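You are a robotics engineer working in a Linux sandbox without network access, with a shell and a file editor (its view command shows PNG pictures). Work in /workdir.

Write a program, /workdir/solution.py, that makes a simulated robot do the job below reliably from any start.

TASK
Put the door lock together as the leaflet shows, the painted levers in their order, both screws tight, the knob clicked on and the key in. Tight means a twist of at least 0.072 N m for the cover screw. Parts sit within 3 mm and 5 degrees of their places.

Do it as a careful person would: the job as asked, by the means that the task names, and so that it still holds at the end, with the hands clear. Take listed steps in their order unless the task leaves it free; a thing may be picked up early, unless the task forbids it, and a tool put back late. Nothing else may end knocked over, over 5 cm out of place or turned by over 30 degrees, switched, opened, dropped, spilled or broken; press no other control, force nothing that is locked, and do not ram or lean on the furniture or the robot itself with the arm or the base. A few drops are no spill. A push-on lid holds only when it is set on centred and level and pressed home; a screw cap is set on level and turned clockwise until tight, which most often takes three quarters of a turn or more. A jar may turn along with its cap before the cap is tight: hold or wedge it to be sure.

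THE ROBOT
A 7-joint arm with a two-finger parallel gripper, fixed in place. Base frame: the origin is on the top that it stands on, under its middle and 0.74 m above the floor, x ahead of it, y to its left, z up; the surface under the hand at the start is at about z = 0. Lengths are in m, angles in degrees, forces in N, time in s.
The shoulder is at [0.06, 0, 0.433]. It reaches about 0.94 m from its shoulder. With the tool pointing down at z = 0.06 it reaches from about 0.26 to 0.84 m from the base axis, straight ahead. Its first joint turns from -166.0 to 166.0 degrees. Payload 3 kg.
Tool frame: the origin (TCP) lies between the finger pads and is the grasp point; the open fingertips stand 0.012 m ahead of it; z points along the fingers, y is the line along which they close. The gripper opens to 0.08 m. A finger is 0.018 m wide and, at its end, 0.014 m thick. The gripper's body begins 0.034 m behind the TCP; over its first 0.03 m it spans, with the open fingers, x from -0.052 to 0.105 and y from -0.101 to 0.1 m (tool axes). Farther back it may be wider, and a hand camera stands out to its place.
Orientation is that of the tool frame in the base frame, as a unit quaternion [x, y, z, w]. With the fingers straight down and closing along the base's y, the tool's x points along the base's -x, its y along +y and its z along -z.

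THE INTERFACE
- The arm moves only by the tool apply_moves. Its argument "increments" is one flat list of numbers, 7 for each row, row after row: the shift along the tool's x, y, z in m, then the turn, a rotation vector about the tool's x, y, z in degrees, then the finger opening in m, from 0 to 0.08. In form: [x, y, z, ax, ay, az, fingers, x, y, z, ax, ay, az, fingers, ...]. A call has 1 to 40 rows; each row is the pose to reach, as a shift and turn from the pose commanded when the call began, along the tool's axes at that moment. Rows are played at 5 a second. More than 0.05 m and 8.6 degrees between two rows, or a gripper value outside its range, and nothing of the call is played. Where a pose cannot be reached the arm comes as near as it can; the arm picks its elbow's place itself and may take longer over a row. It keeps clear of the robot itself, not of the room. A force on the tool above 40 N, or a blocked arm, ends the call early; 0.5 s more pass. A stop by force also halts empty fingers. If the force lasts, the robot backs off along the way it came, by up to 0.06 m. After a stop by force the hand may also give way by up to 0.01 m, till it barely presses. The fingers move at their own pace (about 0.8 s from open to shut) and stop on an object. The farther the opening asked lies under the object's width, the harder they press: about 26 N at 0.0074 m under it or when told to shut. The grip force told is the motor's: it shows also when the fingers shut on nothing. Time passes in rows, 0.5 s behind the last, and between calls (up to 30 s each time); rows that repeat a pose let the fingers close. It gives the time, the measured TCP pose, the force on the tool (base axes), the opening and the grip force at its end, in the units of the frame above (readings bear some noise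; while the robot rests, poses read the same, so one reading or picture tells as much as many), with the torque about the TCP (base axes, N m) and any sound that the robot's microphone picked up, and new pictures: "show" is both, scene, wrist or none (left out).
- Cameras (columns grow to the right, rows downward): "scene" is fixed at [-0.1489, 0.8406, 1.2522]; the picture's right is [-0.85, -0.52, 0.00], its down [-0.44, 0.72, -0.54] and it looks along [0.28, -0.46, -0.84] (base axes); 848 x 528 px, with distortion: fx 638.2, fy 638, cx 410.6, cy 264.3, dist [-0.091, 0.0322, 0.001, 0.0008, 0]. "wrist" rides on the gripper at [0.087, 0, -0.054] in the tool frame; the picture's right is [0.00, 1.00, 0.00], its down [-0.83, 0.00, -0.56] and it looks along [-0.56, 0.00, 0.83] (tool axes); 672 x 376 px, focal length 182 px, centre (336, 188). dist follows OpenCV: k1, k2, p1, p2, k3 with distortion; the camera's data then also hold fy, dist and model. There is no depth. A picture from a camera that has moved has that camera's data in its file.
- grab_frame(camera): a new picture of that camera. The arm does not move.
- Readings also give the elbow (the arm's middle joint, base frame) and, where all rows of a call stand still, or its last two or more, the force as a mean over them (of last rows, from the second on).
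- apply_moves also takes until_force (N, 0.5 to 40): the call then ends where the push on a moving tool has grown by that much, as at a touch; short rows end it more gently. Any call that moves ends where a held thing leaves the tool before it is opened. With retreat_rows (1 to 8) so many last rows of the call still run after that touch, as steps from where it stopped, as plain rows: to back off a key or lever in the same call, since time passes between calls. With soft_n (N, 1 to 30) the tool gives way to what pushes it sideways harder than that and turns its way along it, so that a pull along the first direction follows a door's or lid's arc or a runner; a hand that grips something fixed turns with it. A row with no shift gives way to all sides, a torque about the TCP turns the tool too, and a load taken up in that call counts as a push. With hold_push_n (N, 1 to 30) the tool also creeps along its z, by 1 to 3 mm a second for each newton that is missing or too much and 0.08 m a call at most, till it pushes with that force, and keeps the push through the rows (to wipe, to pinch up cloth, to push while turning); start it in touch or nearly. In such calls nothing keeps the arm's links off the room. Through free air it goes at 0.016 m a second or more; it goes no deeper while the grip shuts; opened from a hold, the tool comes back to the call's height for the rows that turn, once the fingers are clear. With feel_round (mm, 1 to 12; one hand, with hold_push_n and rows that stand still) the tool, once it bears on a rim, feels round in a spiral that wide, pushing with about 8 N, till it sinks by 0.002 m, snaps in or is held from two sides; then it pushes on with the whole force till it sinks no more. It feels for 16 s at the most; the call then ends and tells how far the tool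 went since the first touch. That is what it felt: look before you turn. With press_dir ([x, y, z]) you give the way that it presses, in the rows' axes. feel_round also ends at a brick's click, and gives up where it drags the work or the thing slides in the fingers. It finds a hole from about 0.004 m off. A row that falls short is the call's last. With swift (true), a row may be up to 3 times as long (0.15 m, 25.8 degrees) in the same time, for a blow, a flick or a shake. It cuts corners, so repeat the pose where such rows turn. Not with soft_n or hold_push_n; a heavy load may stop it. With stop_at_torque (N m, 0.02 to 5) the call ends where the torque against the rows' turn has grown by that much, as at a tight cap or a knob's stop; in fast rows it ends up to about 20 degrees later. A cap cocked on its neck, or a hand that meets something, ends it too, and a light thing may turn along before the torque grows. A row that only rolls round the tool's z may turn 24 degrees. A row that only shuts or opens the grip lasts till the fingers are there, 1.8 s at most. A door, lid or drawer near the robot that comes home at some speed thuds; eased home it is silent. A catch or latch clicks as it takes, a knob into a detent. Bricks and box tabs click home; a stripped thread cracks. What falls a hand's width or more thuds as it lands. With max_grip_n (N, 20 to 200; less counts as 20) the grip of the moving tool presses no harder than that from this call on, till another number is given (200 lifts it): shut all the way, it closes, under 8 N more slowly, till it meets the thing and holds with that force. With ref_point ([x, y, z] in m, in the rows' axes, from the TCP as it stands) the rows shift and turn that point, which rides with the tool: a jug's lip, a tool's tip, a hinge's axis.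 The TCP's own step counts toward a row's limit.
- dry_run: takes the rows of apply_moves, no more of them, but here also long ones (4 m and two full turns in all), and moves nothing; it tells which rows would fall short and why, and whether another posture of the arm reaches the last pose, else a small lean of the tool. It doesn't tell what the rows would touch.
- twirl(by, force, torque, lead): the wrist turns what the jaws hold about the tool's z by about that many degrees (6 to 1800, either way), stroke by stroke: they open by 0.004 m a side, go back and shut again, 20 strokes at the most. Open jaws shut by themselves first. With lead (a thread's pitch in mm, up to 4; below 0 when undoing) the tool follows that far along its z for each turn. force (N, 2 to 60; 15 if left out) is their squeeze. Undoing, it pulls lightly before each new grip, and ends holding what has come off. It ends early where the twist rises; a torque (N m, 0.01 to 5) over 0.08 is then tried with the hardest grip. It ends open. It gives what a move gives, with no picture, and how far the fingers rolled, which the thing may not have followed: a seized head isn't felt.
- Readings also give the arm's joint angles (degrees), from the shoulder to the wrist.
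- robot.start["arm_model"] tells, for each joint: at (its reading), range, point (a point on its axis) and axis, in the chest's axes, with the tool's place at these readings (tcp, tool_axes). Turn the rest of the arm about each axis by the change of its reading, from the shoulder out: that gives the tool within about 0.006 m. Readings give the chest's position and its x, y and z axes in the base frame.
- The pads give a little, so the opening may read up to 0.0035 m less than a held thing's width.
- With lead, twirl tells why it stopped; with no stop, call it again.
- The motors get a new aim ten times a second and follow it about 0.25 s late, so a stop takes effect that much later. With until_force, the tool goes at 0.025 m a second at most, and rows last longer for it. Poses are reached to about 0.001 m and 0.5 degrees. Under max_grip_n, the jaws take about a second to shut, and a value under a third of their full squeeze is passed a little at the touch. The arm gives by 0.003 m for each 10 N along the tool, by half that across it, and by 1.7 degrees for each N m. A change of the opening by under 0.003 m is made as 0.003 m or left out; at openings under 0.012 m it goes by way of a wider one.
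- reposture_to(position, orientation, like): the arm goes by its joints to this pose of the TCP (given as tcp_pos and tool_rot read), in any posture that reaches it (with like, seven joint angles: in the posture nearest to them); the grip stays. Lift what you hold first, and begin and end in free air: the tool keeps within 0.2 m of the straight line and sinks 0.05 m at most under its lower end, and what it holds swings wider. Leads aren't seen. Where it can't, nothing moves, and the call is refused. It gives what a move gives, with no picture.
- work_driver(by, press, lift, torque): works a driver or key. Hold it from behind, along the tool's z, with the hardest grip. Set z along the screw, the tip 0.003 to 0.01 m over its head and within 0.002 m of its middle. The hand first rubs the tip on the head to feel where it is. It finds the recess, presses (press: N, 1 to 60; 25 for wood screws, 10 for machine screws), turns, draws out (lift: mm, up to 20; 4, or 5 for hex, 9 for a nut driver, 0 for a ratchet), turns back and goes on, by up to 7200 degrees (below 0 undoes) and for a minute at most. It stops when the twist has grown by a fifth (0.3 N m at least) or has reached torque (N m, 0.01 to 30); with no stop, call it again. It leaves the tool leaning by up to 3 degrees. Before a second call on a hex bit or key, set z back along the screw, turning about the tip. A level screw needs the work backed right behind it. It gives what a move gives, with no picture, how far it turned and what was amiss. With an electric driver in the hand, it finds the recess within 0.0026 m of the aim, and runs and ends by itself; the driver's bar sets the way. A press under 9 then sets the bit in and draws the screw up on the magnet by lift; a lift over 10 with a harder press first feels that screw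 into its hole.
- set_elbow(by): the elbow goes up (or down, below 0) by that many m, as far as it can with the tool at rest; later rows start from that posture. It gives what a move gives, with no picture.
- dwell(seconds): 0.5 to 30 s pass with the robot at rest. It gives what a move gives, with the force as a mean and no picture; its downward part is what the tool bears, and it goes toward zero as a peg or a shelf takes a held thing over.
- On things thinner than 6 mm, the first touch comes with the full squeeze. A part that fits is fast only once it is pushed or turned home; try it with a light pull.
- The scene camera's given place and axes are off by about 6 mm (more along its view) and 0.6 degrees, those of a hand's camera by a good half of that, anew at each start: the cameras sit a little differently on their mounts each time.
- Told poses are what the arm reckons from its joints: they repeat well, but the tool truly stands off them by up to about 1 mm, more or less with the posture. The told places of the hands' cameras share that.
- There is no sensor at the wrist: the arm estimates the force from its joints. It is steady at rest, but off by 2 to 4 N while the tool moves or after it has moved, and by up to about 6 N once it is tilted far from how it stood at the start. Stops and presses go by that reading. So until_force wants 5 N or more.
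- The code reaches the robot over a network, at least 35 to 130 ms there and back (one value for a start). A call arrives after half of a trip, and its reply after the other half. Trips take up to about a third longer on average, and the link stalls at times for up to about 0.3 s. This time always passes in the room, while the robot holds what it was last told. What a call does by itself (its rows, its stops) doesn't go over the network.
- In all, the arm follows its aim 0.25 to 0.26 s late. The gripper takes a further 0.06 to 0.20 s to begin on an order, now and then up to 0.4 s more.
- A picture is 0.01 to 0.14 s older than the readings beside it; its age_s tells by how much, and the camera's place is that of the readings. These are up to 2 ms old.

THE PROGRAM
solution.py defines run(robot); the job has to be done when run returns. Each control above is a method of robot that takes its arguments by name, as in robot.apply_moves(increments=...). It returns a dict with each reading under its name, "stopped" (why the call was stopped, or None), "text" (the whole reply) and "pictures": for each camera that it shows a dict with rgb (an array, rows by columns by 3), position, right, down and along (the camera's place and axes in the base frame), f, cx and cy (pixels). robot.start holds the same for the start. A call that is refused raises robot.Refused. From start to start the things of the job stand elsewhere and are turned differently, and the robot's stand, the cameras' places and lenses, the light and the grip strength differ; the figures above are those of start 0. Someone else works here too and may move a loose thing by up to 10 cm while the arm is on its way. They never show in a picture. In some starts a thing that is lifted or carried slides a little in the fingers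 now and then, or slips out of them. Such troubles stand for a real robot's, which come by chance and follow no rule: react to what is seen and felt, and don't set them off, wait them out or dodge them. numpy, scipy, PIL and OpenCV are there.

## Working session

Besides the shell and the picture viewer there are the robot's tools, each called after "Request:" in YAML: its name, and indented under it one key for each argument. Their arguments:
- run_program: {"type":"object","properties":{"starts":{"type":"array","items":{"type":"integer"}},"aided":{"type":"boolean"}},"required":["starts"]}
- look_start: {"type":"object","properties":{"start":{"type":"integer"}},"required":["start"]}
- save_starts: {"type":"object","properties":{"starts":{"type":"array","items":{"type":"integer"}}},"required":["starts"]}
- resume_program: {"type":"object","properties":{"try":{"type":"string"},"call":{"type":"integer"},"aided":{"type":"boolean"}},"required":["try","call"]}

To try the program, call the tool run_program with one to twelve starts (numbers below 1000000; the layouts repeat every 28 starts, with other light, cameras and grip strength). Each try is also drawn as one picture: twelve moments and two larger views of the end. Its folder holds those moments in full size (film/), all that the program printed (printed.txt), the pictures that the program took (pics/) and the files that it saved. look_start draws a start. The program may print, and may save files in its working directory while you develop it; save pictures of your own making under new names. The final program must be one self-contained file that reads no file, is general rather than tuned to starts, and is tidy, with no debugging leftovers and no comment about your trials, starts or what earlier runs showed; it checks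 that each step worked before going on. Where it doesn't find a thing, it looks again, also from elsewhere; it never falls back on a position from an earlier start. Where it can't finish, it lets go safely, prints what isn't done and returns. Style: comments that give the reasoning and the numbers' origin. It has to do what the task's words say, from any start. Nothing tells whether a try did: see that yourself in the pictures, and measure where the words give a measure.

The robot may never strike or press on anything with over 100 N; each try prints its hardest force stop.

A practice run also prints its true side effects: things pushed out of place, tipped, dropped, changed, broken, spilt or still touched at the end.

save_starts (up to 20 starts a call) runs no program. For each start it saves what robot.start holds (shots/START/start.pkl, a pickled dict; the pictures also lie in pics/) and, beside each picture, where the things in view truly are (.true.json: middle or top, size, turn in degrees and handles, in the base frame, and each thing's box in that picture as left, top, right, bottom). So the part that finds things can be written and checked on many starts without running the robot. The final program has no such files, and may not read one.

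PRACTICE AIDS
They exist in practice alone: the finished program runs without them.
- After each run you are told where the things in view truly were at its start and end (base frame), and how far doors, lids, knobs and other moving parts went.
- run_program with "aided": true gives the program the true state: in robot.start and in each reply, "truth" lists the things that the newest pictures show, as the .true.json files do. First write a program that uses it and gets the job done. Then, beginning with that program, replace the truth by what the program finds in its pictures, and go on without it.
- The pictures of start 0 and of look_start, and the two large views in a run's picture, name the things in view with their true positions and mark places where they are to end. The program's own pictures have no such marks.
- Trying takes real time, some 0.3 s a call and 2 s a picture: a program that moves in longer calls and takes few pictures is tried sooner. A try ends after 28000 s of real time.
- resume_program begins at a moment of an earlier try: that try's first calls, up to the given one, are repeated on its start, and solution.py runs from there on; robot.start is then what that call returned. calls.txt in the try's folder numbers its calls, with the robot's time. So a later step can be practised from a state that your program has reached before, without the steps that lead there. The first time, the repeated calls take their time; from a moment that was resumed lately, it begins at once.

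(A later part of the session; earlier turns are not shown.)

```bash
cd /workdir; cat src/k_*.py src/l_*.py
```

```text
# ----------------------------------------------------------------------------
# Handling one part: taking, carrying, fitting, sliding
# ----------------------------------------------------------------------------

# Offsets (along the tool's x and y) at which a seat may truly be, and the odds of each;
# the slanting camera tells x worst.
OFFSETS = grid(*[np.arange(-3.2, 3.3, 0.2)] * 2, [0]) * MM
ODDS = (1 + length(OFFSETS / MM / [1.6, 1.2, 1]) ** 2) ** -2.5

# The case is screwed down, yet it seems to shift by this much (mm, degrees) with the arm's posture.
CASE_SPREAD = [1, 1, 0.7, 0.02, 0.02, 0.3]


def likeliest_offset(misses):
    """Where to try next, after tries (offset, height reached) that missed. The parts have 0.3 to 0.7 mm of play."""
    odds = ODDS.copy()
    for offset, _ in misses:
        odds *= 1 - 0.85 * np.exp(-(length(OFFSETS - offset) / (0.7 * MM)) ** 2)
    # Tries that got deeper than others were past a first rim, and so nearly right.
    deeper = [offset for offset, height in misses if all(height < other + 1.3 for _, other in misses)]
    if len(deeper) < len(misses):
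        odds *= 0.05 + np.exp(-(length(OFFSETS - np.mean(deeper, 0)) / (1.2 * MM)) ** 2)
    return OFFSETS[odds.argmax()]


class Hand:
    def __init__(self, bench):
        self.bench, self.arm = bench, bench.arm
        self.name, self.hold, self.first_hold, self.width = None, None, None, 0
        self.way_out, self.failures = [], []

    def enter(self, posture, path, opening=None):
        """Go to the outer end of a path, if the controller will follow it in from there."""
        self.arm.travel(posture, self.bench.air_blocks())
        if opening is not None:
            self.arm.set_fingers(opening)
        if not self.arm.can_follow(path[::-1]):
            raise NoWay('the arm would come too near its own body')

    def leave(self):
        """Back out to free air, the first stretch slowly."""
        way, self.way_out = self.way_out, []
        for number, T in enumerate(way):
            self.arm.line(T, 0.03 if number else 8 * MM)
            if self.arm.stopped and not self.holding():
                self.arm.line(T)

    def holding(self):
        """The fingers shut all the way once a part has left them. A lost part is next sought under the hand."""
        if self.name and 1.2 * MM < self.arm.width < self.width - 4 * MM:
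            self.arm.set_fingers(0)
            self.width = self.arm.width
        if self.name and self.arm.width <= 1.2 * MM:
            T = self.arm.T @ self.hold
            self.bench.guesses[self.name] = raised(T, FLOOR + 5 - THINGS[self.name].foot(T) / MM)
            self.name, self.arm.load = None, np.zeros((0, 4))
        return self.name is not None

    def check_hold(self):
        if not self.holding():
            raise Setback('the part slipped out of the fingers')

    def set_hold(self, T):
        self.hold = inv(self.arm.T) @ T
        self.arm.load = np.c_[carry(self.hold, THINGS[self.name].samples[0][:60]), np.full(60, 2 * MM)]

    def approach(self, name, plan):
        """Bring the open fingers to the part. Gives the part's pose, as seen on the way, and the tool's that suits it."""
        arm, bench, thing, T = self.arm, self.bench, THINGS[name], self.bench.poses[name]
        doubted = any(length((failure - plan.path[0])[:3, 3]) < 15 * MM for failure in self.failures)
        self.failures.append(plan.path[0])
        self.enter(plan.posture, plan.path, plan.opening)
        for number in range(len(plan.path) - 2, 0, -1):
            self.way_out = plan.path[number + 1:]
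            arm.move(plan.path[number])
        self.way_out = plan.path[1:]

        # A last look from this posture takes out the arm's own error, and shows if the part has been moved meanwhile.
        spread = [1.5, 1.5, 0.2, 0.1, 0.1, 0.01 if thing.spins == 2 and tilt_of(T) < 50 else 2]
        T, found = fit(thing, T, [arm.look()], spread, None, bench.others(name), 3)
        trace('standoff', name, found, T)
        if found < 0.22 and not doubted:
            raise Setback(f'the {name} is no longer where it was')

        # Where the fingertips have to go right down to what the part lies on, they feel for it.
        tool = T @ inv(bench.poses[name]) @ plan.path[0]
        deeper = 2 * (hand_room(raised(tool, -0.8), plan.opening, bench.blocks(name)) < 0)
        arm.feel(between(tool, arm.aim, [0.15])[0], 8, 4 * MM) or arm.feel(raised(tool, -deeper))
        trace('down', name, six(inv(tool) @ arm.T), deeper, bool(arm.stopped))
        if length((arm.T - tool)[:3, 3]) > 2.8 * MM:
            raise Setback(f'the fingers met something beside the {name}')
        return T, tool

    def shut_on(self, name, plan, exact):
        """The opening reads up to 3.5 mm under a part's width. In a makeshift grasp the part may turn, and so get narrower."""
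        arm = self.arm
        arm.play([arm.aim] * 6, 0, max_grip_n=60)
        view = arm.look()
        trace('shut', name, arm.width / MM, plan.width / MM, arm.reply['grip_force'])
        if not max(exact * plan.width - 4.5 * MM, 1.5 * MM) < arm.width < plan.width + (2.5 if exact else 6) * MM:
            arm.set_fingers(plan.opening)
            raise Setback(f'the fingers did not shut on the {name}')
        return view

    def take(self, name, plan, exact):
        arm, bench, thing = self.arm, self.bench, THINGS[name]
        T, tool = self.approach(name, plan)
        view = self.shut_on(name, plan, exact)

        # The pads have centred and squared the part; its height is still that of its support.
        T = pose(view.tool[:3, 1] * (inv(tool) @ view.tool)[1, 3]) @ T
        spread = [1.5, 1.5, 0.1, 0.5, 0.5, 0.01 if thing.spins == 2 and tilt_of(T) < 50 else 3]
        T, found = fit(thing, T, [view], spread, None, bench.others(name), 3)
        trace('held', name, found, T)
        self.name, self.width = name, np.clip(plan.width - MM, arm.width, arm.width + 2.5 * MM)
        self.set_hold(T)
        self.first_hold = self.hold
        bench.forget(name)
        self.way_out = [pose((corner - plan.path[0])[:3, 3]) @ arm.aim for corner in plan.path[1:]]
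        if name in PINS:
            self.draw_out(view)
        self.failures.pop()
        self.leave()
        self.check_hold()

    def draw_out(self, view):
        """A pin that is drawn askew can jam in the light pin block and lift it. It is then put back for another try."""
        arm, holder, spread, start = self.arm, THINGS['pin block'], [2, 2, 0.3, 0.3, 0.3, 2], self.arm.aim
        T, found = fit(holder, self.bench.guesses['pin block'], [view], spread)
        arm.move(between(start, self.way_out[0], [0.5])[0], 8 * MM)
        after = fit(holder, T, [arm.look()], spread)[1]
        trace('draw', found, after)
        if found > 0.5 and after < 0.6 * found:
            arm.feel(start)
            self.let_go(arm.T @ self.hold)
            raise Setback('the pin block came up too')

    def slide(self, name, plan):
        """Slide a part along the bench. The cover, the heaviest, takes about 5 N; more means that it has met something."""
        arm, shift = self.arm, pose(plan.shift)
        T, _ = self.approach(name, plan)
        if not arm.can_follow(shift @ np.array(plan.path)):
            raise NoWay('the arm would come too near its own body')
        if plan.width:
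            self.shut_on(name, plan, False)
        start = raised(arm.T, 1 if plan.width else 0)
        arm.play([start])
        arm.feel(shift @ start, 18, 8 * MM)
        trace('slid', name, plan.shift / MM, (arm.T - start)[:3, 3] / MM, bool(arm.stopped), arm.force)
        if length((arm.T - shift @ start)[:3, 3]) < 5 * MM:
            self.failures.pop()
        shift = pose((arm.T - start)[:3, 3] * [1, 1, 0])
        self.bench.note(name, shift @ T)
        arm.set_fingers(plan.opening)
        self.way_out = [shift @ corner for corner in plan.path[1:]]
        self.leave()

    def watch(self):
        """Look at the part in the fingers, where it may have slid; gives the picture."""
        view = self.arm.look()
        self.check_hold()
        thing, T, y = THINGS[self.name], view.tool @ self.hold, view.tool[:3, 1]
        # One picture cannot tell a shift along the sight line. A part slides downward between
        # the pads and pivots on them, so every change is put down to those two motions.
        x = unit(np.cross(Z, y))
        frame = pose(spot(view.tool, 8 * MM * Z), np.c_[x, y, np.cross(x, y)])
        twist, swing = 0.01 if thing.spins == 2 else 1, thing.radius / (4 * MM)

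        def merit(guess, shown=None, reach=1.2):
            """The share of edges found. Those that run the way of a slide fit anyway, so they count for little."""
            shown = view.edge_points(thing, guess) if shown is None else shown
            if not len(shown):
                return 0
            match = Match(view, thing, guess, shown, reach)
            telling = np.abs(match.slopes[:, 2]) + 0.2
            return telling @ match.support / (telling @ match.extent + 2)

        def credit(guess):
            """A slide has to fit clearly better, the more so if it goes against the part's weight or turns it far."""
            slide = inv(frame) @ guess @ inv(T) @ frame
            return merit(guess) - 0.15 - 0.15 * max(-slide[2, 3] / MM, 0) - 0.03 * np.clip(length(turn_of(slide)) - 5, 0, 5)

        # The first hold stays in the running, as an earlier picture may have been misread.
        kept = max((fit(thing, view.tool @ hold, [view], [0.05, 0.3, 0.6, 0.2, 0.5, twist], frame, reach=2.5)[0]
                    for hold in (self.hold, self.first_hold)), key=merit)
        slides = grid([0], [0], np.arange(-3, 14), [0], 3 * np.arange(-(swing // 3), swing // 3 + 1), [0])
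        shown, guesses = view.edge_points(thing, T), frame @ nudge(slides) @ inv(frame) @ T
        # The size of a large part in the picture does tell its distance.
        spread = [1 if thing.radius > 0.04 else 0.15, 0.3, 1, 0.5, swing / 4, twist]
        slid = max((fit(thing, guess, [view], spread, frame, reach=3)[0]
                    for guess in sorted(guesses, key=lambda guess: merit(guess, shown, 2))[-6:]), key=credit)
        # A screw is mostly hidden by the fingers, and has no room to slide.
        plain = credit(slid) > max(merit(kept) + 0.1, 0.5 * (merit(kept) > 0.25)) and self.name not in SCREWS
        best = slid if plain else kept
        trace('watch', self.name, merit(kept), merit(best), six(inv(frame) @ best @ inv(T) @ frame), best)
        self.set_hold(best)
        return view

    def let_go(self, T):
        """Open by 3 mm, which is all the room there is in the case, and note the part as lying at T."""
        name, arm = self.name, self.arm
        arm.set_fingers(self.width + 3.5 * MM)
        self.name, arm.load = None, np.zeros((0, 4))
        self.bench.note(name, T)

    def carry_to(self, setting):
        """Carry the part to the free air over a place; tells whether the arm found a way."""
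        try:
            self.enter(setting.posture, [raised(setting.place.T @ inv(self.hold), setting.drop), tool_pose(setting.posture)])
        except NoWay:
            self.arm.refused.append(setting.posture)
            return False
        finally:
            self.check_hold()
        self.way_out = [self.arm.aim]
        return True

    def lay_down(self, setting):
        arm, place = self.arm, setting.place.T
        arm.move(raised(place @ inv(self.hold), 25))
        self.watch()
        arm.feel(raised(place @ inv(self.hold), -3), step=2.5 * MM)
        self.check_hold()
        self.let_go(arm.T @ self.hold)
        arm.set_fingers(self.width + 12 * MM)
        # A part that was let go leaning may have fallen against the hand, which therefore leaves along its fingers.
        back = arm.aim @ pose(-40 * MM * Z)
        if hand_room(raised(back, [0, 30, 60]), arm.opening, self.bench.blocks() + STAND).min() > 0:
            self.way_out = [back, raised(back, 60)]
        self.leave()

    def sight(self, case):
        """Where the case is, as seen in the same picture as the held part."""
        view = self.watch()
        others = self.bench.others('case') + [(THINGS[self.name], view.tool @ self.hold)]
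        case, found = fit(THINGS['case'], case, [view], CASE_SPREAD, None, others, 3)
        trace('sight', found, six(inv(self.bench.poses['case']) @ case))
        return case

    def peck(self, goal, drop, enough, misses):
        """Lower the part to the drop height at a few spots round the goal. Tells whether it got low enough at one."""
        arm, axes = self.arm, rot(2, yaw_of(goal))
        for lift in (0, 3, 3, 3, 3):
            aim = pose(axes @ likeliest_offset(misses)) @ goal
            arm.play([raised(arm.T, lift)] + [raised(aim, (arm.T - goal)[2, 3] / MM + lift)] * 2)
            arm.feel(raised(aim, drop - 1.5))
            self.check_hold()
            offset = axes.T @ (arm.T - goal)[:3, 3]
            trace('peck', self.name, axes.T @ (aim - goal)[:3, 3] / MM, offset / MM, drop, bool(arm.stopped), arm.T @ self.hold)
            if offset[2] / MM < enough:
                return True
            misses.append((offset * [1, 1, 0], offset[2] / MM))
        return False

    def push_home(self):
        """A push fit takes up to 24 N, for which the arm gives by 7 mm. It is home once it has been heard to snap."""
        arm = self.arm
        if 'snap' in arm.heard():
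            return True
        arm.feel(raised(arm.T, -16), 30)
        trace('pushed', arm.stopped, arm.heard())
        return 'snap' in arm.heard()

    def guided_seat(self, place):
        """The seat in the case's frame, moved halfway to where the part that it has to meet was seen."""
        case, guide = self.bench.poses['case'], STEPS[self.name].guide
        seat = inv(case) @ place
        if guide not in self.bench.fitted:
            return seat
        shifts = inv(case) @ self.bench.poses[guide] @ inv(STEPS[guide].seat @ THINGS[guide].twins)
        halfway = between(seat, shifts[length(turn_of(shifts)).argmin()] @ seat, [0.5])[0]
        return pose([*halfway[:2, 3], seat[2, 3]], halfway[:3, :3])

    def settle(self, seat, enough):
        """Finish a part's way down, and tell whether it may be let go."""
        arm, corners = self.arm, THINGS[self.name].corners
        if self.name == 'knob':
            return self.push_home()
        if self.name == 'spring':
            # Past its abutment, it is moved up to it, to leave room for the latch bolt.
            arm.feel(pose(-2.5 * MM * self.bench.poses['case'][:3, 0]) @ arm.aim)
        # The hand also gets down where the part has caught at one end and tipped in the fingers.
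        T = self.watch().tool @ self.hold
        return (carry(T, corners) - carry(seat, corners))[:, 2].max() / MM < enough + 1.5

    def insert(self, setting):
        """Lower the part into its seat and let go. Gives the case's pose as seen from there; None if it won't go in."""
        arm, bench, step = self.arm, self.bench, STEPS[self.name]
        case, seat, misses = bench.poses['case'], self.guided_seat(setting.place.T), []
        arm.move(raised(case @ seat @ inv(self.hold), step.hover + 16))
        case = self.sight(case)
        for round_ in range(4):
            arm.move(raised(case @ seat @ inv(self.hold), step.hover), 5 * MM)
            case = self.sight(case)
            goal = case @ seat @ inv(self.hold)

            # Unless it meets something, the hand goes as deep as if the part had not slid.
            slid = max((case @ seat @ inv(self.first_hold) - goal)[2, 3] / -MM, 0)
            drops = np.arange(-slid, step.drop + 1.1, 0.5)
            free = hand_room(raised(goal, drops), self.width, bench.blocks() + STAND) > -0.5 * MM
            if not free.any():
                raise Setback(f'the {self.name} has slid too far in the fingers')
            drop = drops[free.argmax()]
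            enough = max(drop, setting.drop) + step.slack + 0.3 * round_

            # A part that keeps stopping short, well past the first rim, may have slid unseen. It is let go and looked at.
            lowest = min((height for _, height in misses), default=step.hover)
            if round_ == 3 and lowest < step.hover - 9:
                enough = max(enough, lowest + 1)
            if self.peck(goal, drop, enough, misses) and self.settle(case @ seat, enough):
                self.way_out = [raised(arm.T, 35), raised(arm.T, max(112 - arm.T[2, 3] / MM, 60))]
                self.let_go(case @ step.seat)
                return case
            arm.move(raised(arm.T, max(step.hover - (arm.T - goal)[2, 3] / MM, 0)), 5 * MM)
        self.leave()
        return None
# ----------------------------------------------------------------------------
# The job
# ----------------------------------------------------------------------------

# Spring and key are thin and show few edges, and they have play in their seats: they are also sought this far off.
PLAY = {'spring': [at(4.5)], 'key': [at(yaw=7), at(yaw=-7)]}


class Job:
    def __init__(self, robot):
        self.arm = Arm(robot)
        self.bench = Bench(self.arm)
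        self.hand = Hand(self.bench)
        self.tight, self.turned = [], dict.fromkeys(SCREWS, 0)

    def get_bearings(self):
        """Find the tall things from high above, calibrate the camera on the case, then look for the parts."""
        arm, bench = self.arm, self.bench
        views = bench.ring_of_views()
        arm.mount = mount_from_pads(views)
        for view in views:
            view.remount(arm.mount)
        bench.wood = bench_hue(views)
        for _ in range(3):
            bench.weigh(views)
            if bench.find_fixtures():
                break
            known = 'case' in bench.poses and 'leaflet' in bench.poses
            views += bench.look_over(spread_over(bench.workplace(300), 0.06), 0.5, 2) if known else bench.ring_of_views()
        else:
            raise NotFound('the case and the things that stand round it were not all found')
        bench.unknown_height = 80
        rim = carry(bench.poses['case'], grid([-80, 0, 100], [-60, 0, 60], [RIM + 1]) * MM)
        arm.mount, case = calibrate(bench.look_over(rim, 0.22, 6, ['case']), arm.mount, bench.poses['case'])
        bench.note('case', THINGS['case'].levelled(case))
        bench.survey(bench.workplace(300))
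        bench.unknown_height = 60
        trace('survey', six(case), {n[:6]: round(float(m), 2) for n, m in bench.merits.items()})

    def misfit(self, name, case):
        """How far a part is from its seat, as a share of what is allowed: 2 mm and 3.5 degrees.

        The task allows 3 mm and 5 degrees. The cover has to be within 1 mm for the screws to pass,
        and level: caught on the follower's hub, it slopes by 1.2 degrees or more.
        """
        thing = THINGS[name]
        offsets = inv(case @ STEPS[name].seat @ thing.twins) @ thing.upright_twin(self.bench.poses[name])
        if name == 'cover':
            holes = level(POSTS, 0) * MM
            return max(length((carry(offsets[0], holes) - holes) * [1, 1, 0.5]).max() / MM, tilt_of(offsets[0]) / 0.72)
        angle = tilt_of(offsets[0]) if thing.spins == 2 else length(turn_of(offsets)).min()
        shift = spot(offsets[0], thing.middle) - thing.middle
        # A screw may be partly turned in, and the spring rolls from side to side in its groove.
        shift *= [1, 0.5 if name == 'spring' else 1, name not in SCREWS or shift[2] > 0]
        return max(length(shift) / (2 * MM), angle / 3.5)

    def check_seat(self, name, case):
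        """On the way out, look from two places whether the part sits."""
        arm, bench, hand = self.arm, self.bench, self.hand
        arm.move(hand.way_out.pop(0), 8 * MM)
        views = [arm.look()]
        hand.leave()
        sidesteps = pose(rot(2, yaw_of(arm.T) + np.array([180, 130, 230, 90, 270])) @ X * 0.06) @ arm.aim
        for T in sidesteps[hand_room(sidesteps, arm.opening, bench.blocks() + STAND) > 2.9 * MM][:1]:
            arm.line(T)
        views.append(arm.look())
        # For the knob, the snap has told more than a picture can.
        return self.sits(name, case, views) or name == 'knob'

    def sits(self, name, case, views):
        """Whether the pictures, in which the case has that pose, show the part in its seat."""
        bench, thing = self.bench, THINGS[name]
        spread = [1.5, 1.5, 0.5, 0.5, 0.5, 0.01 if thing.spins == 2 else 3]
        T, found = max((fit(thing, bench.poses[name] @ play, views, spread, None, bench.others(name))
                        for play in [at(), *PLAY.get(name, ())]), key=lambda result: result[1])
        bench.note(name, bench.poses['case'] @ inv(case) @ T)
        trace('check', name, found, self.misfit(name, bench.poses['case']), six(inv(case @ STEPS[name].seat) @ T), T)
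        return found > (0.3 if name in PLAY else 0.5) and self.misfit(name, bench.poses['case']) < 1

    def advance(self, name, waiting=(), reserved=()):
        """One move toward having a part in the lock, or out of the way of those waiting. Tells whether it is in."""
        bench, hand = self.bench, self.hand
        bench.locate(name)
        if not waiting and self.misfit(name, bench.poses['case']) < 1.25:
            return True
        planner = Planner(bench, name, reserved)
        blockers = [other for other in planner.lying_on() if other not in waiting]
        if not blockers:
            plan, places = planner.next_move(hand.failures, bool(waiting))
            if plan is None and not waiting and self.misfit(name, bench.poses['case']) < 2:
                print(f'The {name} is in its seat, but may be a little off; the hand cannot get at it.')
                return True
            if plan is None:
                raise Setback(f'the hand cannot get at the {name}')
            trace('plan', name, plan.cost, plan.width / MM, plan.opening / MM, plan.in_the_way, places and places[0].in_lock, six(inv(planner.T) @ plan.path[0] @ pose(R=FINGERS_DOWN)))
            blockers = [other for other in plan.in_the_way if other not in waiting]
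            reserved = [*reserved, *planner.ground(plan)]
        if blockers:
            return self.advance(blockers[0], (*waiting, name), reserved)
        if places is None:
            hand.slide(name, plan)
            return False
        hand.take(name, plan, places[0].in_lock)
        hand.watch()
        return self.set_down(planner, places)

    def set_down(self, planner, places):
        """Bring the held part to one of the places. Tells whether it now sits in the lock."""
        hand, name = self.hand, self.hand.name
        for _ in range(3):
            setting = planner.setting(inv(hand.hold), hand.width, places)
            if not (setting and hand.carry_to(setting)):
                continue
            if not setting.place.in_lock:
                hand.lay_down(setting)
                return False
            case = hand.insert(setting)
            if case is not None:
                return self.check_seat(name, case)
            if name != 'keep':
                raise Setback(f'the {name} would not go into its seat')
            # From above, the keep's open side looks much like its walled one. The wrong way round, it lands on the bolts.
            hand.hold = hand.first_hold = hand.hold @ at(yaw=180)
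        raise Setback(f'the {name} cannot be set down as it is held')

    def free_hand(self):
        """After a setback: back out, and lay down on the bench whatever is still held."""
        hand = self.hand
        for _ in range(3):
            try:
                hand.leave()
                if not hand.holding():
                    self.arm.line(raised(self.arm.aim, max(112 - self.arm.T[2, 3] / MM, 0)))
                    return
                self.bench.guesses[hand.name] = self.arm.T @ hand.hold
                planner = Planner(self.bench, hand.name)
                places = planner.free_places(planner.stances() + [(60, planner.T[:3, :3])])
                setting = planner.setting(inv(hand.hold), hand.width, places)
                if setting and hand.carry_to(setting):
                    hand.lay_down(setting)
            except Setback as setback:
                print(f'While freeing the hand: {setback}.')
        if hand.holding():
            hand.way_out = [self.arm.aim]
            self.arm.feel(raised(self.arm.aim, -self.arm.aim[2, 3] / MM), step=4 * MM)
            hand.let_go(self.arm.T @ hand.hold)
            hand.leave()

    def persist(self, action, name, tries):
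        """Repeat an action until it reports success."""
        setbacks = 0
        for _ in range(3 * tries):
            try:
                if action(name):
                    return
            except Setback as setback:
                print(f'{name}: {setback}.')
                self.free_hand()
                setbacks += 3 if isinstance(setback, NotFound) else 1
                if setbacks >= tries:
                    break
        raise Setback(f'no way on with the {name}')

    def straddle(self, name):
        """Set the open fingers down on the cover, to either side of a screw's head."""
        arm, bench, hand = self.arm, self.bench, self.hand
        grip, planner = at(z=10) @ pose(FINGERTIP * Z, FINGERS_DOWN), Planner(bench, name)
        setting = planner.setting(grip, 20 * MM, planner.seats())
        if setting is None:
            raise Setback(f'the hand cannot get at the {name}')
        tool = setting.place.T @ grip
        hand.enter(setting.posture, [tool, tool_pose(setting.posture)], 20 * MM)
        hand.way_out = [arm.aim]
        arm.move(raised(tool, 22))
        case, _ = fit(THINGS['case'], bench.poses['case'], [arm.look()], CASE_SPREAD, None, bench.others('case'), 3)
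        tool = case @ inv(bench.poses['case']) @ tool
        arm.feel(raised(tool, -7))
        trace('straddle', name, (arm.T - tool)[:3, 3] / MM, arm.T[2, 3] / MM, bool(arm.stopped))
        return arm.T[2, 3] < tool[2, 3]

    def turn_in(self, name):
        """Turn the straddled screw in by its head, to 0.1 N m (0.072 is asked). Tells whether it came tight."""
        arm, cover = self.arm, self.arm.T[2, 3] / MM
        for _ in range(14):
            # The head sinks by 4.5 mm in nearly six turns, and then gives a hold only within 2.5 mm of the cover.
            # The height is set anew for each call; the token lead only makes the call tell why it stopped.
            height = cover + max(4.5 - self.turned[name] / 600, 1.2)
            arm.play([raised(arm.aim, height - arm.T[2, 3] / MM)] * 2, max(arm.width, 15 * MM))
            self.turned[name] += arm.twirl(by=540 if self.turned[name] < 2000 else 270, torque=0.1, lead=0.05)
            trace('twirl', name, self.turned[name], height - cover, arm.T[2, 3] / MM - cover, arm.width / MM, arm.reply['clock'], arm.stopped)
            # Fingertips that rub on the cover also raise the twist, so it counts only if they are clear of it.
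            if 'torque asked' in str(arm.stopped) and arm.T[2, 3] / MM > cover + 0.6:
                if self.turned[name] > 1400:
                    return True
                # Stiff so early, the screw has not seated but jammed: it is undone for a new start.
                self.turned[name] -= abs(arm.twirl(by=-360, lead=-0.8))
            elif arm.width < 3 * MM:
                break
        return False

    def tighten(self, name):
        arm, hand = self.arm, self.hand
        tight = self.straddle(name) and self.turn_in(name)
        arm.set_fingers(20 * MM)
        hand.way_out = [raised(arm.T, 20), raised(arm.T, 60)]
        hand.leave()
        if not tight:
            self.look_again([name])
            raise Setback(f'the {name} did not come tight')
        self.bench.note(name, raised(self.bench.poses['case'] @ STEPS[name].seat, -4.5))
        return True

    def fit_part(self, name):
        self.hand.failures = []
        self.persist(self.advance, name, 6)
        self.bench.fitted.append(name)
        trace('FITTED', name)

    def look_again(self, names):
        """See that later work has not knocked these parts out of their seats, and put back any that it has."""
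        bench = self.bench
        points = np.array([bench.middle(name) * [1, 1, 0] + 50 * MM * Z for name in names])
        views = bench.look_over(points, 0.18, 3, PARTS + ['case'], 50)
        case, _ = fit(THINGS['case'], bench.poses['case'], views, CASE_SPREAD, None, bench.others('case'), 3)
        for name in names:
            seated = bench.poses[name]
            if not self.sits(name, case, views):
                bench.fitted.remove(name)
                try:
                    self.fit_part(name)
                except Setback:
                    print(f'The {name} was seen in its seat, but may have left it since.')
                    bench.note(name, seated)
                    bench.fitted.append(name)

    def assemble(self):
        self.get_bearings()
        for name in STEPS:
            if name == 'cover':
                self.look_again(['follower', LEVERS[-1], 'snib', 'spring', 'latch bolt'])
            self.fit_part(name)
            # The cover would turn along with a single screw, so both go in before either is tightened.
            for screw in SCREWS if name == SCREWS[-1] else ():
                self.persist(self.tighten, screw, 3)
                self.tight.append(screw)
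        self.look_again(['keep', 'key'])


def run(robot):
    job = Job(robot)
    try:
        job.assemble()
    except (Setback, robot.Refused) as setback:
        job.free_hand()
        left = [f'fit the {name}' for name in STEPS if name not in job.bench.fitted]
        left += [f'tighten the {name}' for name in SCREWS if name not in job.tight]
        print(f'Stopped: {setback}. Not done: {", ".join(left)}.')
    else:
        print('The lock is put together.')
```

```bash
cd /workdir; cat src/i_*.py src/j_*.py
```

```text
# ----------------------------------------------------------------------------
# The leaflet's steps (mm). A pinch is a point between two opposite faces, the
# direction across them, their distance, and how far under the point the
# fingertips reach; its cost ranks it among the others.
# ----------------------------------------------------------------------------

Pinch = namedtuple('Pinch', 'point across width depth cost')

# seat: the part's pose in the case's frame. hover: the height over it at which the part still clears all.
# drop: the height from which it may be let go where the fingers do not fit in any deeper.
# facing: the side of the part that the hand camera should see. aside: where, from its seat, it is let go.
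# slack: how far short it may stop and yet be past the rims that could hold it up.
# guide: a part with some play of its own that this one has to meet.
Step = namedtuple('Step', 'seat hover drop pinches facing aside slack guide', defaults=[np.zeros(3), at(), 2.3, None])

ANY_WAY = rot(2, np.arange(0, 180, 15)) @ Y


def pinches(points, directions, width, depths, cost=0):
    """Every combination; later points and depths are worse."""
    return [Pinch(np.array(point) * MM, across, width * MM, depth * MM, cost + 2 * i + 6 * k)
            for i, point in enumerate(points) for across in directions for k, depth in enumerate(depths)]


def lever_step(number, name):
    """The levers lie 2.55 mm apart on the pivot's collar; they are held across the belly, near their centre."""
    low, high = THINGS[name].low[1] / MM, THINGS[name].high[1] / MM
    height = 29.4 + 2.55 * number
    points = [(x, (low + high) / 2, 1.2) for x in (38, 35, 42, 50, 58)]
    return Step(at(*PIVOT, height), RIM + 4 - height, 3, pinches(points, [Y], high - low, [3.2, 1.1, 0.4, -0.3]),
                -X, slack=2.8)


LEVERS = [colour + ' lever' for colour in ('red', 'blue', 'yellow', 'green', 'orange')]
SCREW_PINCHES = pinches([(0, 0, 13.5)], ANY_WAY, 8.6, [3, 1.5]) + pinches([(0, 0, 8)], [Z], 16, [1.5], 10)
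STEPS = {
    'follower': Step(at(*SPINDLE_AXIS, FLOOR), 7, 0, pinches([(0, 0, 12.5)], ANY_WAY, 20, [4])
                     + pinches([(0, 0, 20.5)], ANY_WAY, 13.6, [3], 10), Y),
    'deadbolt': Step(at(32, -14, FLOOR), 24, 9, pinches([(44.5, 0, 11)], [X], 35.3, [5, 2])
                     + pinches([(34, 0, 11), (42, 0, 11)], [Y], 29.6, [5, 2])
                     + pinches([(16, 0, 1.6), (-20, 0, 1.6), (-50, 0, 1.6)], [Y], 19.6, [1.5], 30)
                     + pinches([(44.5, y, 9) for y in (-13, 13)], [X], 35.3, [2.5], 20), aside=at(1.2), slack=2.7),
    **{name: lever_step(number, name) for number, name in enumerate(LEVERS)},
    'snib': Step(at(32, 64.5, FLOOR), 24, 9, pinches([(0, 10.5, 13), (0, 7.3, 13)], [X], 28, [5, 2])
                 + pinches([(0, 0, 10)], [Y], 24.6, [4, 2])),
    # A finger just fails to fit between the spring and the wall; let go farther in, the spring rolls into its groove.
    'spring': Step(at(-23, 42.2, 31.6), 24, 18, pinches([(x, 0, 0) for x in (0, 8, -8, 14, -14)], [Y], 13.2, [3.5, 2])
                   + pinches([(0, 0, 0)], [X], 35, [3.5], 15), aside=at(2, -3), slack=6),
    'latch bolt': Step(at(47, 40, FLOOR), 24, 9, pinches([(x, 2, 9) for x in (2.8, -10, -25)], [Y], 8, [4, 2])
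                       + pinches([(22, -2, 12)], [Y], 20, [4, 2], 10) + pinches([(22, -2, 15)], [Y], 20, [2], 20)
                       + pinches([(x, 2, 11.3) for x in (2.8, -10)], [Y], 8, [1.8], 20)
                       + pinches([(31.5, y, 5) for y in (-6, 10)], [X], 37.6, [3], 25)
                       + pinches([(-47, y, 9) for y in (-12.5, 16.5)], [X], 7.1, [4], 35), slack=2.7),
    'cover': Step(at(0, 0, RIM), 6, 0, pinches([(-29, -27, 7.5)], [Y], 12, [4]), slack=1.2),
    # Unscrewed, a screw stands on the start of its thread, 4.5 mm short of home.
    **{name: Step(at(*post, 40.5), 11, 2, SCREW_PINCHES, guide='cover') for name, post in zip(SCREWS, POSTS)},
    'keep': Step(at(99.8, 0, FLOOR), 25, 9, pinches([(0, y, 21) for y in (0, 20, -20, 45, -45)], [X], 30.8, [4, 2])),
    'key': Step(at(*KEY_AXIS, FLOOR), 33, 0, pinches([(0, 0, 57)], [X], 4.4, [7, 3])
                + pinches([(0, 0, 59.7)], [Y], 26, [6, 2], 15) + pinches([(0, 0, 36)], [Y], 5.8, [2], 35),
                -Y, guide='cover'),
    'spindle': Step(at(*SPINDLE_AXIS, FLOOR), 27, 0, pinches([(0, 0, 46)], [X, Y], 8, [8, 3.5])
                    + pinches([(0, 0, 10)], [X, Y], 8, [3.5], 6), slack=12, guide='follower'),
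    'rose': Step(at(*SPINDLE_AXIS, 48), 37, 3, pinches([(0, 0, 4.5)], ANY_WAY, 40, [3]), slack=6, guide='spindle'),
    'knob': Step(at(*SPINDLE_AXIS, 58), 27, 0, pinches([(0, 0, 35)], [Y], 33, [8, 4])
                 + pinches([(0, 0, 35)], rot(2, [-12, 12]) @ Y, 34.5, [8, 4], 12)
                 + pinches([(0, 0, 14)], ANY_WAY, 22, [5], 25), slack=6, guide='spindle'),
}

# Held by the ends of its tab, the cover (4.5 N) tips in the fingers if lifted; it can be slid that way.
SLIDING_PINCHES = {'cover': pinches([(-37.65, -22.5, 8)], [X], 39.1, [4])}

# Held by the ends of its oval, the knob twists when it is pushed on; that way it is only moved about the bench.
SHIFTING_PINCHES = {'knob': pinches([(0, 0, 36)], [X], 54, [8, 4], 15)}

# Holes that the corner of a fingertip can be hooked into.
HOLES = {'cover': (*SPINDLE_AXIS, 0.5), 'rose': (0, 0, 8)}
# ----------------------------------------------------------------------------
# Planning how to take a part up and set it down
# ----------------------------------------------------------------------------

# path: the tool's poses from the part out to free air. posture: the arm's at the path's far end.
Taking = namedtuple('Taking', 'cost path posture width opening in_the_way')
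# path: from the part out to free air, where the slide begins. A width of 0 is for fingers that stay open.
Slide = namedtuple('Slide', Taking._fields + ('shift',))
Place = namedtuple('Place', 'cost T drop in_lock')
Setting = namedtuple('Setting', 'cost place drop posture')

# The hand can lean far with its camera on top (over 0), but only a little the other way.
PITCHES = (0, 15, -15, -25, 30, 38, 45, 52, 60, 70, 78)


def hand_room(tools, opening, blocks, half_width=9):
    """The least distance from the fingers, or 2 mm short of that from the hand's body, to the blocks."""
    skin = finger_skin(round(opening, 4), half_width)
    return np.minimum(gap(carry(tools, skin[:, :3]), skin[:, 3], blocks, 3 * MM),
                      gap(carry(tools, PALM_SPHERES[:, :3]), PALM_SPHERES[:, 3], blocks, 5 * MM) - 2 * MM)


def leaning(R, pitch, depth):
    """The tool pitched about its y, and set so that the fingertips' lower corners are a depth past the origin."""
    inset = depth / (np.cos(np.radians(pitch)) + abs(np.sin(np.radians(pitch))))
    return pose(R=R @ rot(1, pitch)) @ pose([np.sign(pitch) * (9 * MM - inset), 0, inset - FINGERTIP])


def grasps(name, T, choice=None):
    """(cost, tool pose, width) for each pinch, either way round and at several pitches."""
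    step = STEPS[name]
    downs = [-T[:3, 2]] * int(tilt_of(T) < 50) + [-Z] * int(tilt_of(T) > 8)
    for pinch, side, down in product(choice or step.pinches, (1, -1), downs):
        y = side * T[:3, :3] @ pinch.across
        if abs(y[2]) < 0.6:
            y = unit(y * [1, 1, 0]) if abs(y[2]) < 0.2 and tilt_of(T) > 50 else y
            x = unit(np.cross(y, down))
            for pitch in PITCHES:
                tool = pose(spot(T, pinch.point)) @ leaning(np.c_[x, y, np.cross(x, y)], pitch, pinch.depth)
                # A thin part is held by the corners of the pads alone if the hand leans.
                lean = (180 - tilt_of(inv(T) @ tool)) * (1.5 if name in LEVERS + ['cover'] and tilt_of(T) < 50 else 0.4)
                awkward = max(pitch - 60, 0) + 20 * abs(y[2]) - 4 * tool[:3, 0] @ T[:3, :3] @ step.facing
                yield pinch.cost + lean + awkward, tool, pinch.width


def grabs(thing, T, rng, count=12000):
    """Makeshift grasps at random spots and angles, to get a part out of a corner where no proper one fits."""
    points, normals = carry(T, thing.surface[0]), thing.surface[1] @ T[:3, :3].T
    turns = rot(2, rng.uniform(0, 360, count)) @ FINGERS_DOWN @ rot(0, rng.laplace(0, 4, count))
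    for target, R in zip(rng.choice(carry(T, thing.inner), count), turns):
        pitch = rng.uniform(-30, 62)
        tool = pose(target) @ leaning(R, pitch, rng.uniform(1.5, 6) * MM)
        x, y, z = carry(inv(tool), points).T
        inside = np.minimum(9 * MM - np.abs(x), FINGERTIP - z)
        # Each pad needs a face to bear on that is within 40 degrees of square, even if the aim is 2 mm off.
        squareness = normals @ tool[:3, 1] * (inside > 2 * MM)
        if min(squareness.max(), -squareness.min()) > 0.77:
            low, high = y[inside > 0].min(), y[inside > 0].max()
            bite = y[squareness > 0.77].max() - y[squareness < -0.77].min()
            cost = (94 - 0.3 * tilt_of(inv(T) @ tool) + 40 * (2 - np.ptp(squareness)) + 1500 * (high - low - bite)
                    + 300 * length(target - spot(T, thing.centre)))
            if high - low < min(bite + 8 * MM, 0.06):
                yield cost, tool @ pose((low + high) / 2 * Y), high - low


def cheapest(plans, count):
    """The best of the first few plans, which come roughly in order of cost."""
    return min(islice(filter(None, plans), count), key=first, default=None)


class Planner:
    """Plans for one part, among the other things as they lie now."""

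    def __init__(self, bench, name, reserved=()):
        self.bench, self.arm, self.name, self.thing, self.reserved = bench, bench.arm, name, THINGS[name], list(reserved)
        self.T, self.blocks = bench.guesses[name], bench.blocks(name) + STAND
        self.outline = self.thing.samples[0][:150]
        movable = [other for other in bench.loose() if other not in (name, *PINS)]
        self.neighbours = {other: THINGS[other].blocks(bench.poses[other]) for other in movable}
        self.fixed = bench.blocks(name, *movable) + STAND

        # Is something tall near enough to be in the way of the hand's body, and which way leads away from it?
        self.middle, ways = bench.middle(name), rot(2, np.arange(0, 360, 10)) @ X
        self.tall, over = [b for b in self.fixed if b.bounds[5] > 0.09], self.middle * [1, 1, 0] + 0.085 * Z
        self.cramped = gap(over[None], 0, self.tall, 1) < 0.14 or length((over - SHOULDER)[:2]) > 0.73
        self.out = ways[sum(gap((over + far * ways)[:, None], 0, self.tall, 1) for far in (0.03, 0.06, 0.1)).argmax()]

    def next_move(self, failures, clearing):
        """The plan that gets the part farthest: into the lock, else to a free place, else slid into the open.

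        Gives the plan and the places that it is meant for.
        """
        proper = list(grasps(self.name, self.T))
        if self.name == 'cover':
            # It is too heavy for the corners of the pads.
            proper = [grasp for grasp in proper if tilt_of(inv(self.T) @ grasp[1]) > 160]
        spare = list(grasps(self.name, self.T, SHIFTING_PINCHES[self.name])) if self.name in SHIFTING_PINCHES else []
        free, found = self.free_places(self.stances()), [(np.inf, None, None)]

        def consider(options, places, shifting, extra):
            if places and min(found, key=first)[0] > extra + 30 * shifting + 10:
                plan = self.taking(options, places, failures, shifting)
                found.extend([(plan.cost + extra, plan, places)] if plan else [])

        for shifting in (False, True):
            consider(proper, [] if clearing else self.seats(), shifting, 0)
            consider(proper + spare, free, shifting, 45)
        if min(found, key=first)[0] > 60:
            makeshift = list(grabs(self.thing, self.T, self.arm.rng)) if min(found, key=first)[0] > 110 else []
            slide = self.sliding(makeshift, failures)
            found.extend([(slide.cost + (50 if self.thing.radius > 0.04 else 120), slide, None)] if slide else [])
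            if self.name != 'cover':
                consider(makeshift, free, True, 45)
                if tilt_of(self.T) > 40:
                    consider(proper + makeshift, self.free_places([(45, self.T[:3, :3])]), True, 100)
        return min(found, key=first)[1:]

    def ground(self, plan):
        """The stretch of the bench that a plan needs free."""
        shift = plan.shift if isinstance(plan, Slide) else (plan.path[-1] - plan.path[0])[:3, 3]
        return [around(self.middle + share * shift, self.thing.radius / MM) for share in np.linspace(0, 1, 6)]

    def lying_on(self):
        """The parts that lifting this one would lift too."""
        found, heights = [], np.array([2, 3.5, 5, 7, 9, 12, 15, 20])
        for other, blocks in self.neighbours.items():
            thing, T = THINGS[other], self.bench.poses[other]
            rising = gap(carry(raised(self.T, heights), self.thing.inner[:200]), 0, blocks, MM)
            sinking = gap(carry(raised(T, -heights), thing.inner[:200]), 0, self.thing.blocks(self.T), MM)
            if min(rising.min(), sinking.min()) < -0.9 * MM:
                found.append(other)
        return sorted(found, key=lambda other: -self.bench.middle(other)[2])

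    def seats(self):
        step = STEPS[self.name]
        return [Place(0, T, step.drop, True) for T in self.bench.poses['case'] @ step.seat @ step.aside @ self.thing.twins]

    def stances(self):
        """(cost, rotation) of the ways to put the part down.

        Close over the bench, the hand can turn a part over by little more than 80 degrees. So one that is
        not upright may be let go leaning, if it will fall upright, or onto a side as a step on the way.
        """
        thing, T, found = self.thing, self.T, [(0, UPRIGHT)] * (self.name not in PINS)
        if tilt_of(T) > 40 or not found:
            for axis in SIDES[[0, 1, 3, 4]] if abs(T[2, 2]) > 0.8 else [unit(np.cross(T[2, :3], Z))]:
                leans, rest = turn(np.outer(np.arange(181), axis)), np.arange(181)
                heights = np.pad(thing.poise(leans), 1, constant_values=1)
                for _ in leans:
                    rest += np.argmin([heights[rest], heights[rest + 1], heights[rest + 2]], 0) - 1
                for angle in {*range(15, 170, 15), *rest} - {0}:
                    outcome = angle if angle in rest else rest[angle + 10]
                    if outcome < tilt_of(T) - 30 or tilt_of(T) < 40:
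                        found.append((5 + outcome / 3.5 + abs(angle - outcome) / 4, leans[angle]))
        return found

    def free_places(self, stances):
        """Places on the bare bench within easy reach."""
        bench, thing = self.bench, self.thing
        points = spread_over(bench.workplace(180), 0.02)
        room = gap(points[:, None], 0, self.blocks[1:] + self.reserved, 0.2) - thing.radius
        depth, reach = carry(inv(bench.frame()), points)[:, 1], length((points - SHOULDER)[:, :2])
        cost = (20 * length(points - self.middle) + 300 * np.maximum(0.08 - room, 0)
                + 300 * (0.13 - gap(points[:, None] + 0.065 * Z, 0, self.tall, 0.13))
                + 200 * np.maximum(np.abs(reach - 0.52) - 0.13, 0) + 500 * np.maximum(-0.46 - depth, 0))
        cost[(room < 0.02) | (depth < thing.radius - 0.54) | (np.abs(reach - 0.52) > 0.23)] = np.inf
        places = []
        for _ in range(3):
            best = cost.argmin()
            for (extra, R), yaw in product(stances, range(0, 360, 45) if np.isfinite(cost[best]) else []):
                T = pose(points[best], rot(2, yaw) @ R) @ pose(-thing.middle)
                # The wrist cannot point the fingers back at the robot, so the top of a lying part should not face away.
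                extra += (extra >= 30) * 25 * abs(T[:3, 2] @ unit(points[best]) + 0.3)
                places.append(Place(0.3 * cost[best] + extra, raised(T, -thing.foot(T) / MM), 6, False))
            cost[length(points - points[best]) < 0.1] = np.inf
        return places

    def setting(self, grip, width, places):
        """How to bring the part to one of the places; grip is the tool's pose in the part's frame."""

        def plan(place):
            tool, drops = place.T @ grip, np.arange(0, place.drop + 0.1, 0.5)
            top = max(88 - self.thing.foot(place.T) / MM, STEPS[self.name].hover + 25)
            if hand_room(raised(tool, np.linspace(place.drop, top, 6)), width + 2 * MM, self.blocks).min() < -0.2 * MM:
                return None
            drop = drops[(hand_room(raised(tool, drops), width + 2 * MM, self.blocks) >= -0.2 * MM).argmax()]
            posture = self.arm.posture_for(raised(tool, np.linspace(drop, top, 3)), self.blocks)
            return posture and Setting(place.cost + 1.5 * drop + 0.04 * posture[1], place, drop, posture[0])

        turning = length(turn_of(inv(self.arm.T) @ [place.T for place in places] @ grip)) if places else []
        options = [(place.cost + angle / 100, place.T @ grip, place) for place, angle in zip(places, turning)]
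        return cheapest((plan(place) for _, _, place in self.ranked(options, [], self.blocks)), 8)

    def clear_path(self, path, opening, blocks):
        """Whether the hand gets through with the part. What the part touches now is its support."""
        tools = along(path, 12 * MM)
        if hand_room(tools, opening, blocks, 10).min() < 0:
            return False
        points = carry(tools @ inv(path[0]) @ self.T, self.outline)
        apart = [b for b in nearby(blocks, points.reshape(-1, 3), 0) if gap(points[0], 0, [b]) > 0]
        return gap(points + 2 * MM * Z, 0, apart).min() > -MM and gap(points, 0, STAND[:1]).min() > 4 * MM

    def to_free_air(self, tool):
        return raised(tool, max(112 - tool[2, 3] / MM, 15))

    def taking(self, options, places, failures, shifting):
        """A grasp that also suits one of the places. With shifting, other parts may be in its way."""
        blocks, out = nearby(self.fixed if shifting else self.blocks, self.middle[None], 0.4), self.out
        tight = blocks + self.thing.blocks(self.T)

        def plan(cost, tool, width):
            spare = next((s for s in (14, 9, 5) if hand_room(tool, width + (s + 1.5) * MM, tight, 9.7) >= 0), None)
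            if spare is None:
                return None
            opening, up = width + spare * MM, unit(Z - tool[:3, 1] * tool[2, 1])
            for detour, way in enumerate((40 * up, -70 * tool[:3, 2], 70 * out + 12 * Z, 150 * out + 20 * Z)):
                path = [tool, pose(way * MM) @ tool, self.to_free_air(pose(way * MM) @ tool)]
                if abs(way @ tool[:3, 1]) > 3:
                    # The fingers have to be off the part before the hand goes sideways.
                    path = [tool, *(pose(14 * MM * up) @ np.array(path))]
                if self.clear_path(path, opening, blocks):
                    posture = self.arm.posture_for(along(path, 0.04), self.fixed)
                    setting = posture and self.setting(inv(self.T) @ tool, width, places)
                    if not setting:
                        return None
                    others = [other for other, own in self.neighbours.items() if shifting and not (
                        self.clear_path(path, opening + 1.5 * MM, own) and hand_room(tool, width, own) > 0)]
                    cost += (14 - spare) ** 2 / 6 + 5 * detour + 0.04 * posture[1] + setting.cost + 30 * len(others)
                    return Taking(cost, path, posture[0], width, opening, others)
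            return None

        roomy = (grasp for grasp in self.ranked(options, failures, tight)
                 if hand_room(grasp[1], grasp[2] + 1.5 * MM, tight, 9.7) >= 0 and len(postures(grasp[1])))
        return cheapest((plan(*grasp) for grasp in islice(roomy, 150)), 6)

    def ranked(self, options, failures, blocks):
        """The options (cost, tool pose, ...) that leave room for the hand's body; those like earlier failures last."""
        options = list(options)
        tools = np.array([option[1] for option in options]).reshape(-1, 4, 4)
        room = gap(carry(tools, PALM_SPHERES[:, :3]), PALM_SPHERES[:, 3], blocks, 5 * MM)
        extra = 15 - gap(carry(tools, PALM_SPHERES[:, :3]), PALM_SPHERES[:, 3], STAND, 15 * MM) / MM
        for failure in failures:
            way = inv(failure) @ tools
            extra += 40 * (length(way[:, :3, 3]) < 15 * MM) * np.maximum(1 - length(turn_of(way)) / 40, 0)
        fitting = (room > 2 * MM) & within_reach(tools)
        return sorted(((options[i][0] + extra[i], *options[i][1:]) for i in np.flatnonzero(fitting)), key=first)

    def slides(self):
        """The level shifts after which the part is easier to grasp: (cost, shift, parts in the way), the best first."""
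        cells = grid(*[np.arange(-30, 31)] * 2, [0])
        shifts, points = cells * 10 * MM, carry(raised(self.T, 2), self.outline)
        tools = [tool for _, tool, _ in sorted(grasps(self.name, self.T), key=first)[:2]]
        tools = pose(shifts)[:, None] @ (tools or [pose(self.middle, FINGERS_DOWN)])
        # Here the plate counts as a wall, so that it also matters how far the hand would reach into it.
        walls = self.tall + [block(STAND[0].T, *np.outer([-1, 1], STAND[0].half / MM + 500 * Z))]
        room = gap(carry(tools, PALM_SPHERES[:, :3]), PALM_SPHERES[:, 3], walls, 15 * MM).max(1) / MM
        reach = length((tools[:, 0, :3, 3] - SHOULDER)[:, :2]) / MM
        trouble = 15 - room + 60 * (room < 6) + np.maximum(np.abs(reach - 480) - 250, 0)

        def met(blocks, margin):
            return gap(points + shifts[:, None], 0, blocks) < min(margin, gap(points, 0, blocks) - 0.5 * MM)

        barred = met(self.fixed[1:], 5 * MM) | (carry(inv(self.bench.frame()) @ pose(shifts), points)[..., 1].min(1) < -0.56)
        if self.thing.foot(self.T) > 4 * MM:
            # The part lies up on something, and should not slide off it.
            borne = (gap((points - 3 * MM * Z + shifts[:, None])[..., None, :], 0, self.blocks[1:]) < 1.5 * MM).sum(1)
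            trouble += 40 * (borne < 0.7 * borne[len(cells) // 2])
        # A place from which a second slide leads on to a good one is also a gain.
        onward = np.where(barred, 1e3, trouble + 15)
        for _ in range(40):
            onward = np.where(barred, 1e3, np.minimum(onward, cv2.erode(onward.reshape(61, 61), None).ravel() + 1.5))
        trouble = np.minimum(trouble, onward)
        ways = (np.multiply.outer(np.linspace(0, 1, 40), cells).round() @ [61, 1, 0]).astype(int) + len(cells) // 2
        hits = {other: met(blocks, 22 * MM if self.name in LEVERS else 6 * MM)[ways].any(0)
                for other, blocks in self.neighbours.items()}
        costs = 0.5 * trouble + 40 * length(shifts) + sum((25 if other in SCREWS else 12) * hits[other] for other in hits)
        useful = ~barred[ways].any(0) & (trouble < trouble[len(cells) // 2] - 8)
        return [(costs[i], shifts[i], [other for other in hits if hits[other][i]]) for i in np.argsort(costs) if useful[i]]

    def purchases(self, makeshift):
        """Ways to get a purchase on the part: (cost, tool pose, width, opening, the one way that it pushes, if so)."""
        T, thing = self.T, self.thing
        for (cost, tool, width), spare in product(grasps(self.name, T, SLIDING_PINCHES.get(self.name)), (10, 5)):
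            yield 0.2 * cost + 10 - spare, tool, width, width + spare * MM, None

        # Wide open, the hand may stand to one side; the fingers sweep the part to the middle as they shut.
        for (cost, tool, width), side in product(makeshift, (0, 1, -1)):
            aside = side * (34 * MM - width / 2)
            yield 0.5 * cost + 500 * abs(aside), tool @ pose(aside * Y), width, width + 10 * MM + 2 * abs(aside), None

        # Two fingertips behind one side of the part push it straight, if its centre is between them.
        # Where there is no room for that, the hand is opened wide and rolled, and the lower fingertip pushes alone.
        corners, centre = carry(T, thing.corners), spot(T, thing.centre)
        for way in (unit(side * [1, 1, 0]) for side in SIDES @ T[:3, :3].T if abs(side[2]) < 0.5):
            behind = centre * [1, 1, 0] + way * ((corners - centre) @ way).min() + Z * max(thing.foot(T) - 2 * MM, MM)
            stands = [(0, 14, 0), (-47, 70, 15), (47, 70, -15)]
            stands += [(-15, 22, 0), (15, 22, 0)] * int(np.ptp(corners @ np.cross(way, Z)) > 0.09)
            for side, pitch, (aside, opening, roll) in product((1, -1), PITCHES, np.array(stands) * [MM, MM, 1]):
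                R = np.c_[side * way, side * np.cross(way, Z), -Z] @ rot(0, roll)
                tools = pose(behind - np.outer(np.arange(3, 40, 2) * MM, way)) @ leaning(R, pitch, 0) @ pose(aside * Y)
                for tool in tools[hand_room(tools, opening, thing.blocks(T)) > 2.5 * MM][:1]:
                    yield 15 + 0.15 * abs(pitch) + 300 * abs(aside), tool, 0, opening, way

        # With the hand rolled, the outer corner of one fingertip is its lowest point.
        for yaw, pitch, roll in product(range(0, 360, 20) if self.name in HOLES else (), (-20, 30, 45), (-16, 16)):
            R, tips = rot(2, yaw) @ FINGERS_DOWN @ rot(1, pitch) @ rot(0, roll), grid([-9, 9], [-49, 49], [12]) * MM
            tool = pose(spot(T, np.array(HOLES[self.name]) * MM), R) @ pose(-tips[(tips @ R[2]).argmin()])
            yield 400 * thing.radius + 0.15 * abs(pitch), tool, 0, 70 * MM, None

    def sliding(self, makeshift, failures):
        """A way to slide a part that the hand cannot lift from where it is into the open."""
        fixed, slides = nearby(self.fixed, self.middle[None], 0.5), self.slides()

        def plan(cost, tool, width, opening, way):
            own = self.thing.blocks(raised(self.T, 0 if width else -3))
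            height = np.ptp(carry(self.T, self.thing.corners)[:, 2]) / MM
            over = raised(tool, 0 if width else min(height + 6, 10 if way is None else 60))
            for outside in (raised(over, 40), over @ pose(-70 * MM * Z)):
                path = [tool, over, outside, self.to_free_air(outside)][bool(width):]
                if hand_room(along(path, 12 * MM), opening, fixed + own).min() >= 0:
                    break
            else:
                return None
            suitable = (slide for slide in slides if way is None or unit(slide[1]) @ way > 0.985)
            for extra, shift, others in islice(suitable, 0, 60, 2 if way is None else 1):
                whole = along([*(pose(shift) @ np.array(path[::-1])), *path], 15 * MM)
                if hand_room(whole, opening, fixed).min() >= 0:
                    posture = self.arm.posture_for([*whole[::3], whole[-1]], self.fixed)
                    if posture:
                        met = [other for other, blocks in self.neighbours.items()
                               if other not in others and hand_room(whole, opening, blocks).min() < 0]
                        cost += extra + 0.04 * posture[1] + 12 * len(met)
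                        return Slide(cost, path, posture[0], width, opening, others + met, shift)
            return None

        options = self.ranked(self.purchases(makeshift), failures, fixed) if slides else []
        reachable = (option for option in options
                     if hand_room(option[1], option[3], fixed) >= 0 and len(postures(option[1])))
        return cheapest((plan(*option) for option in islice(reachable, 150)), 6)
```

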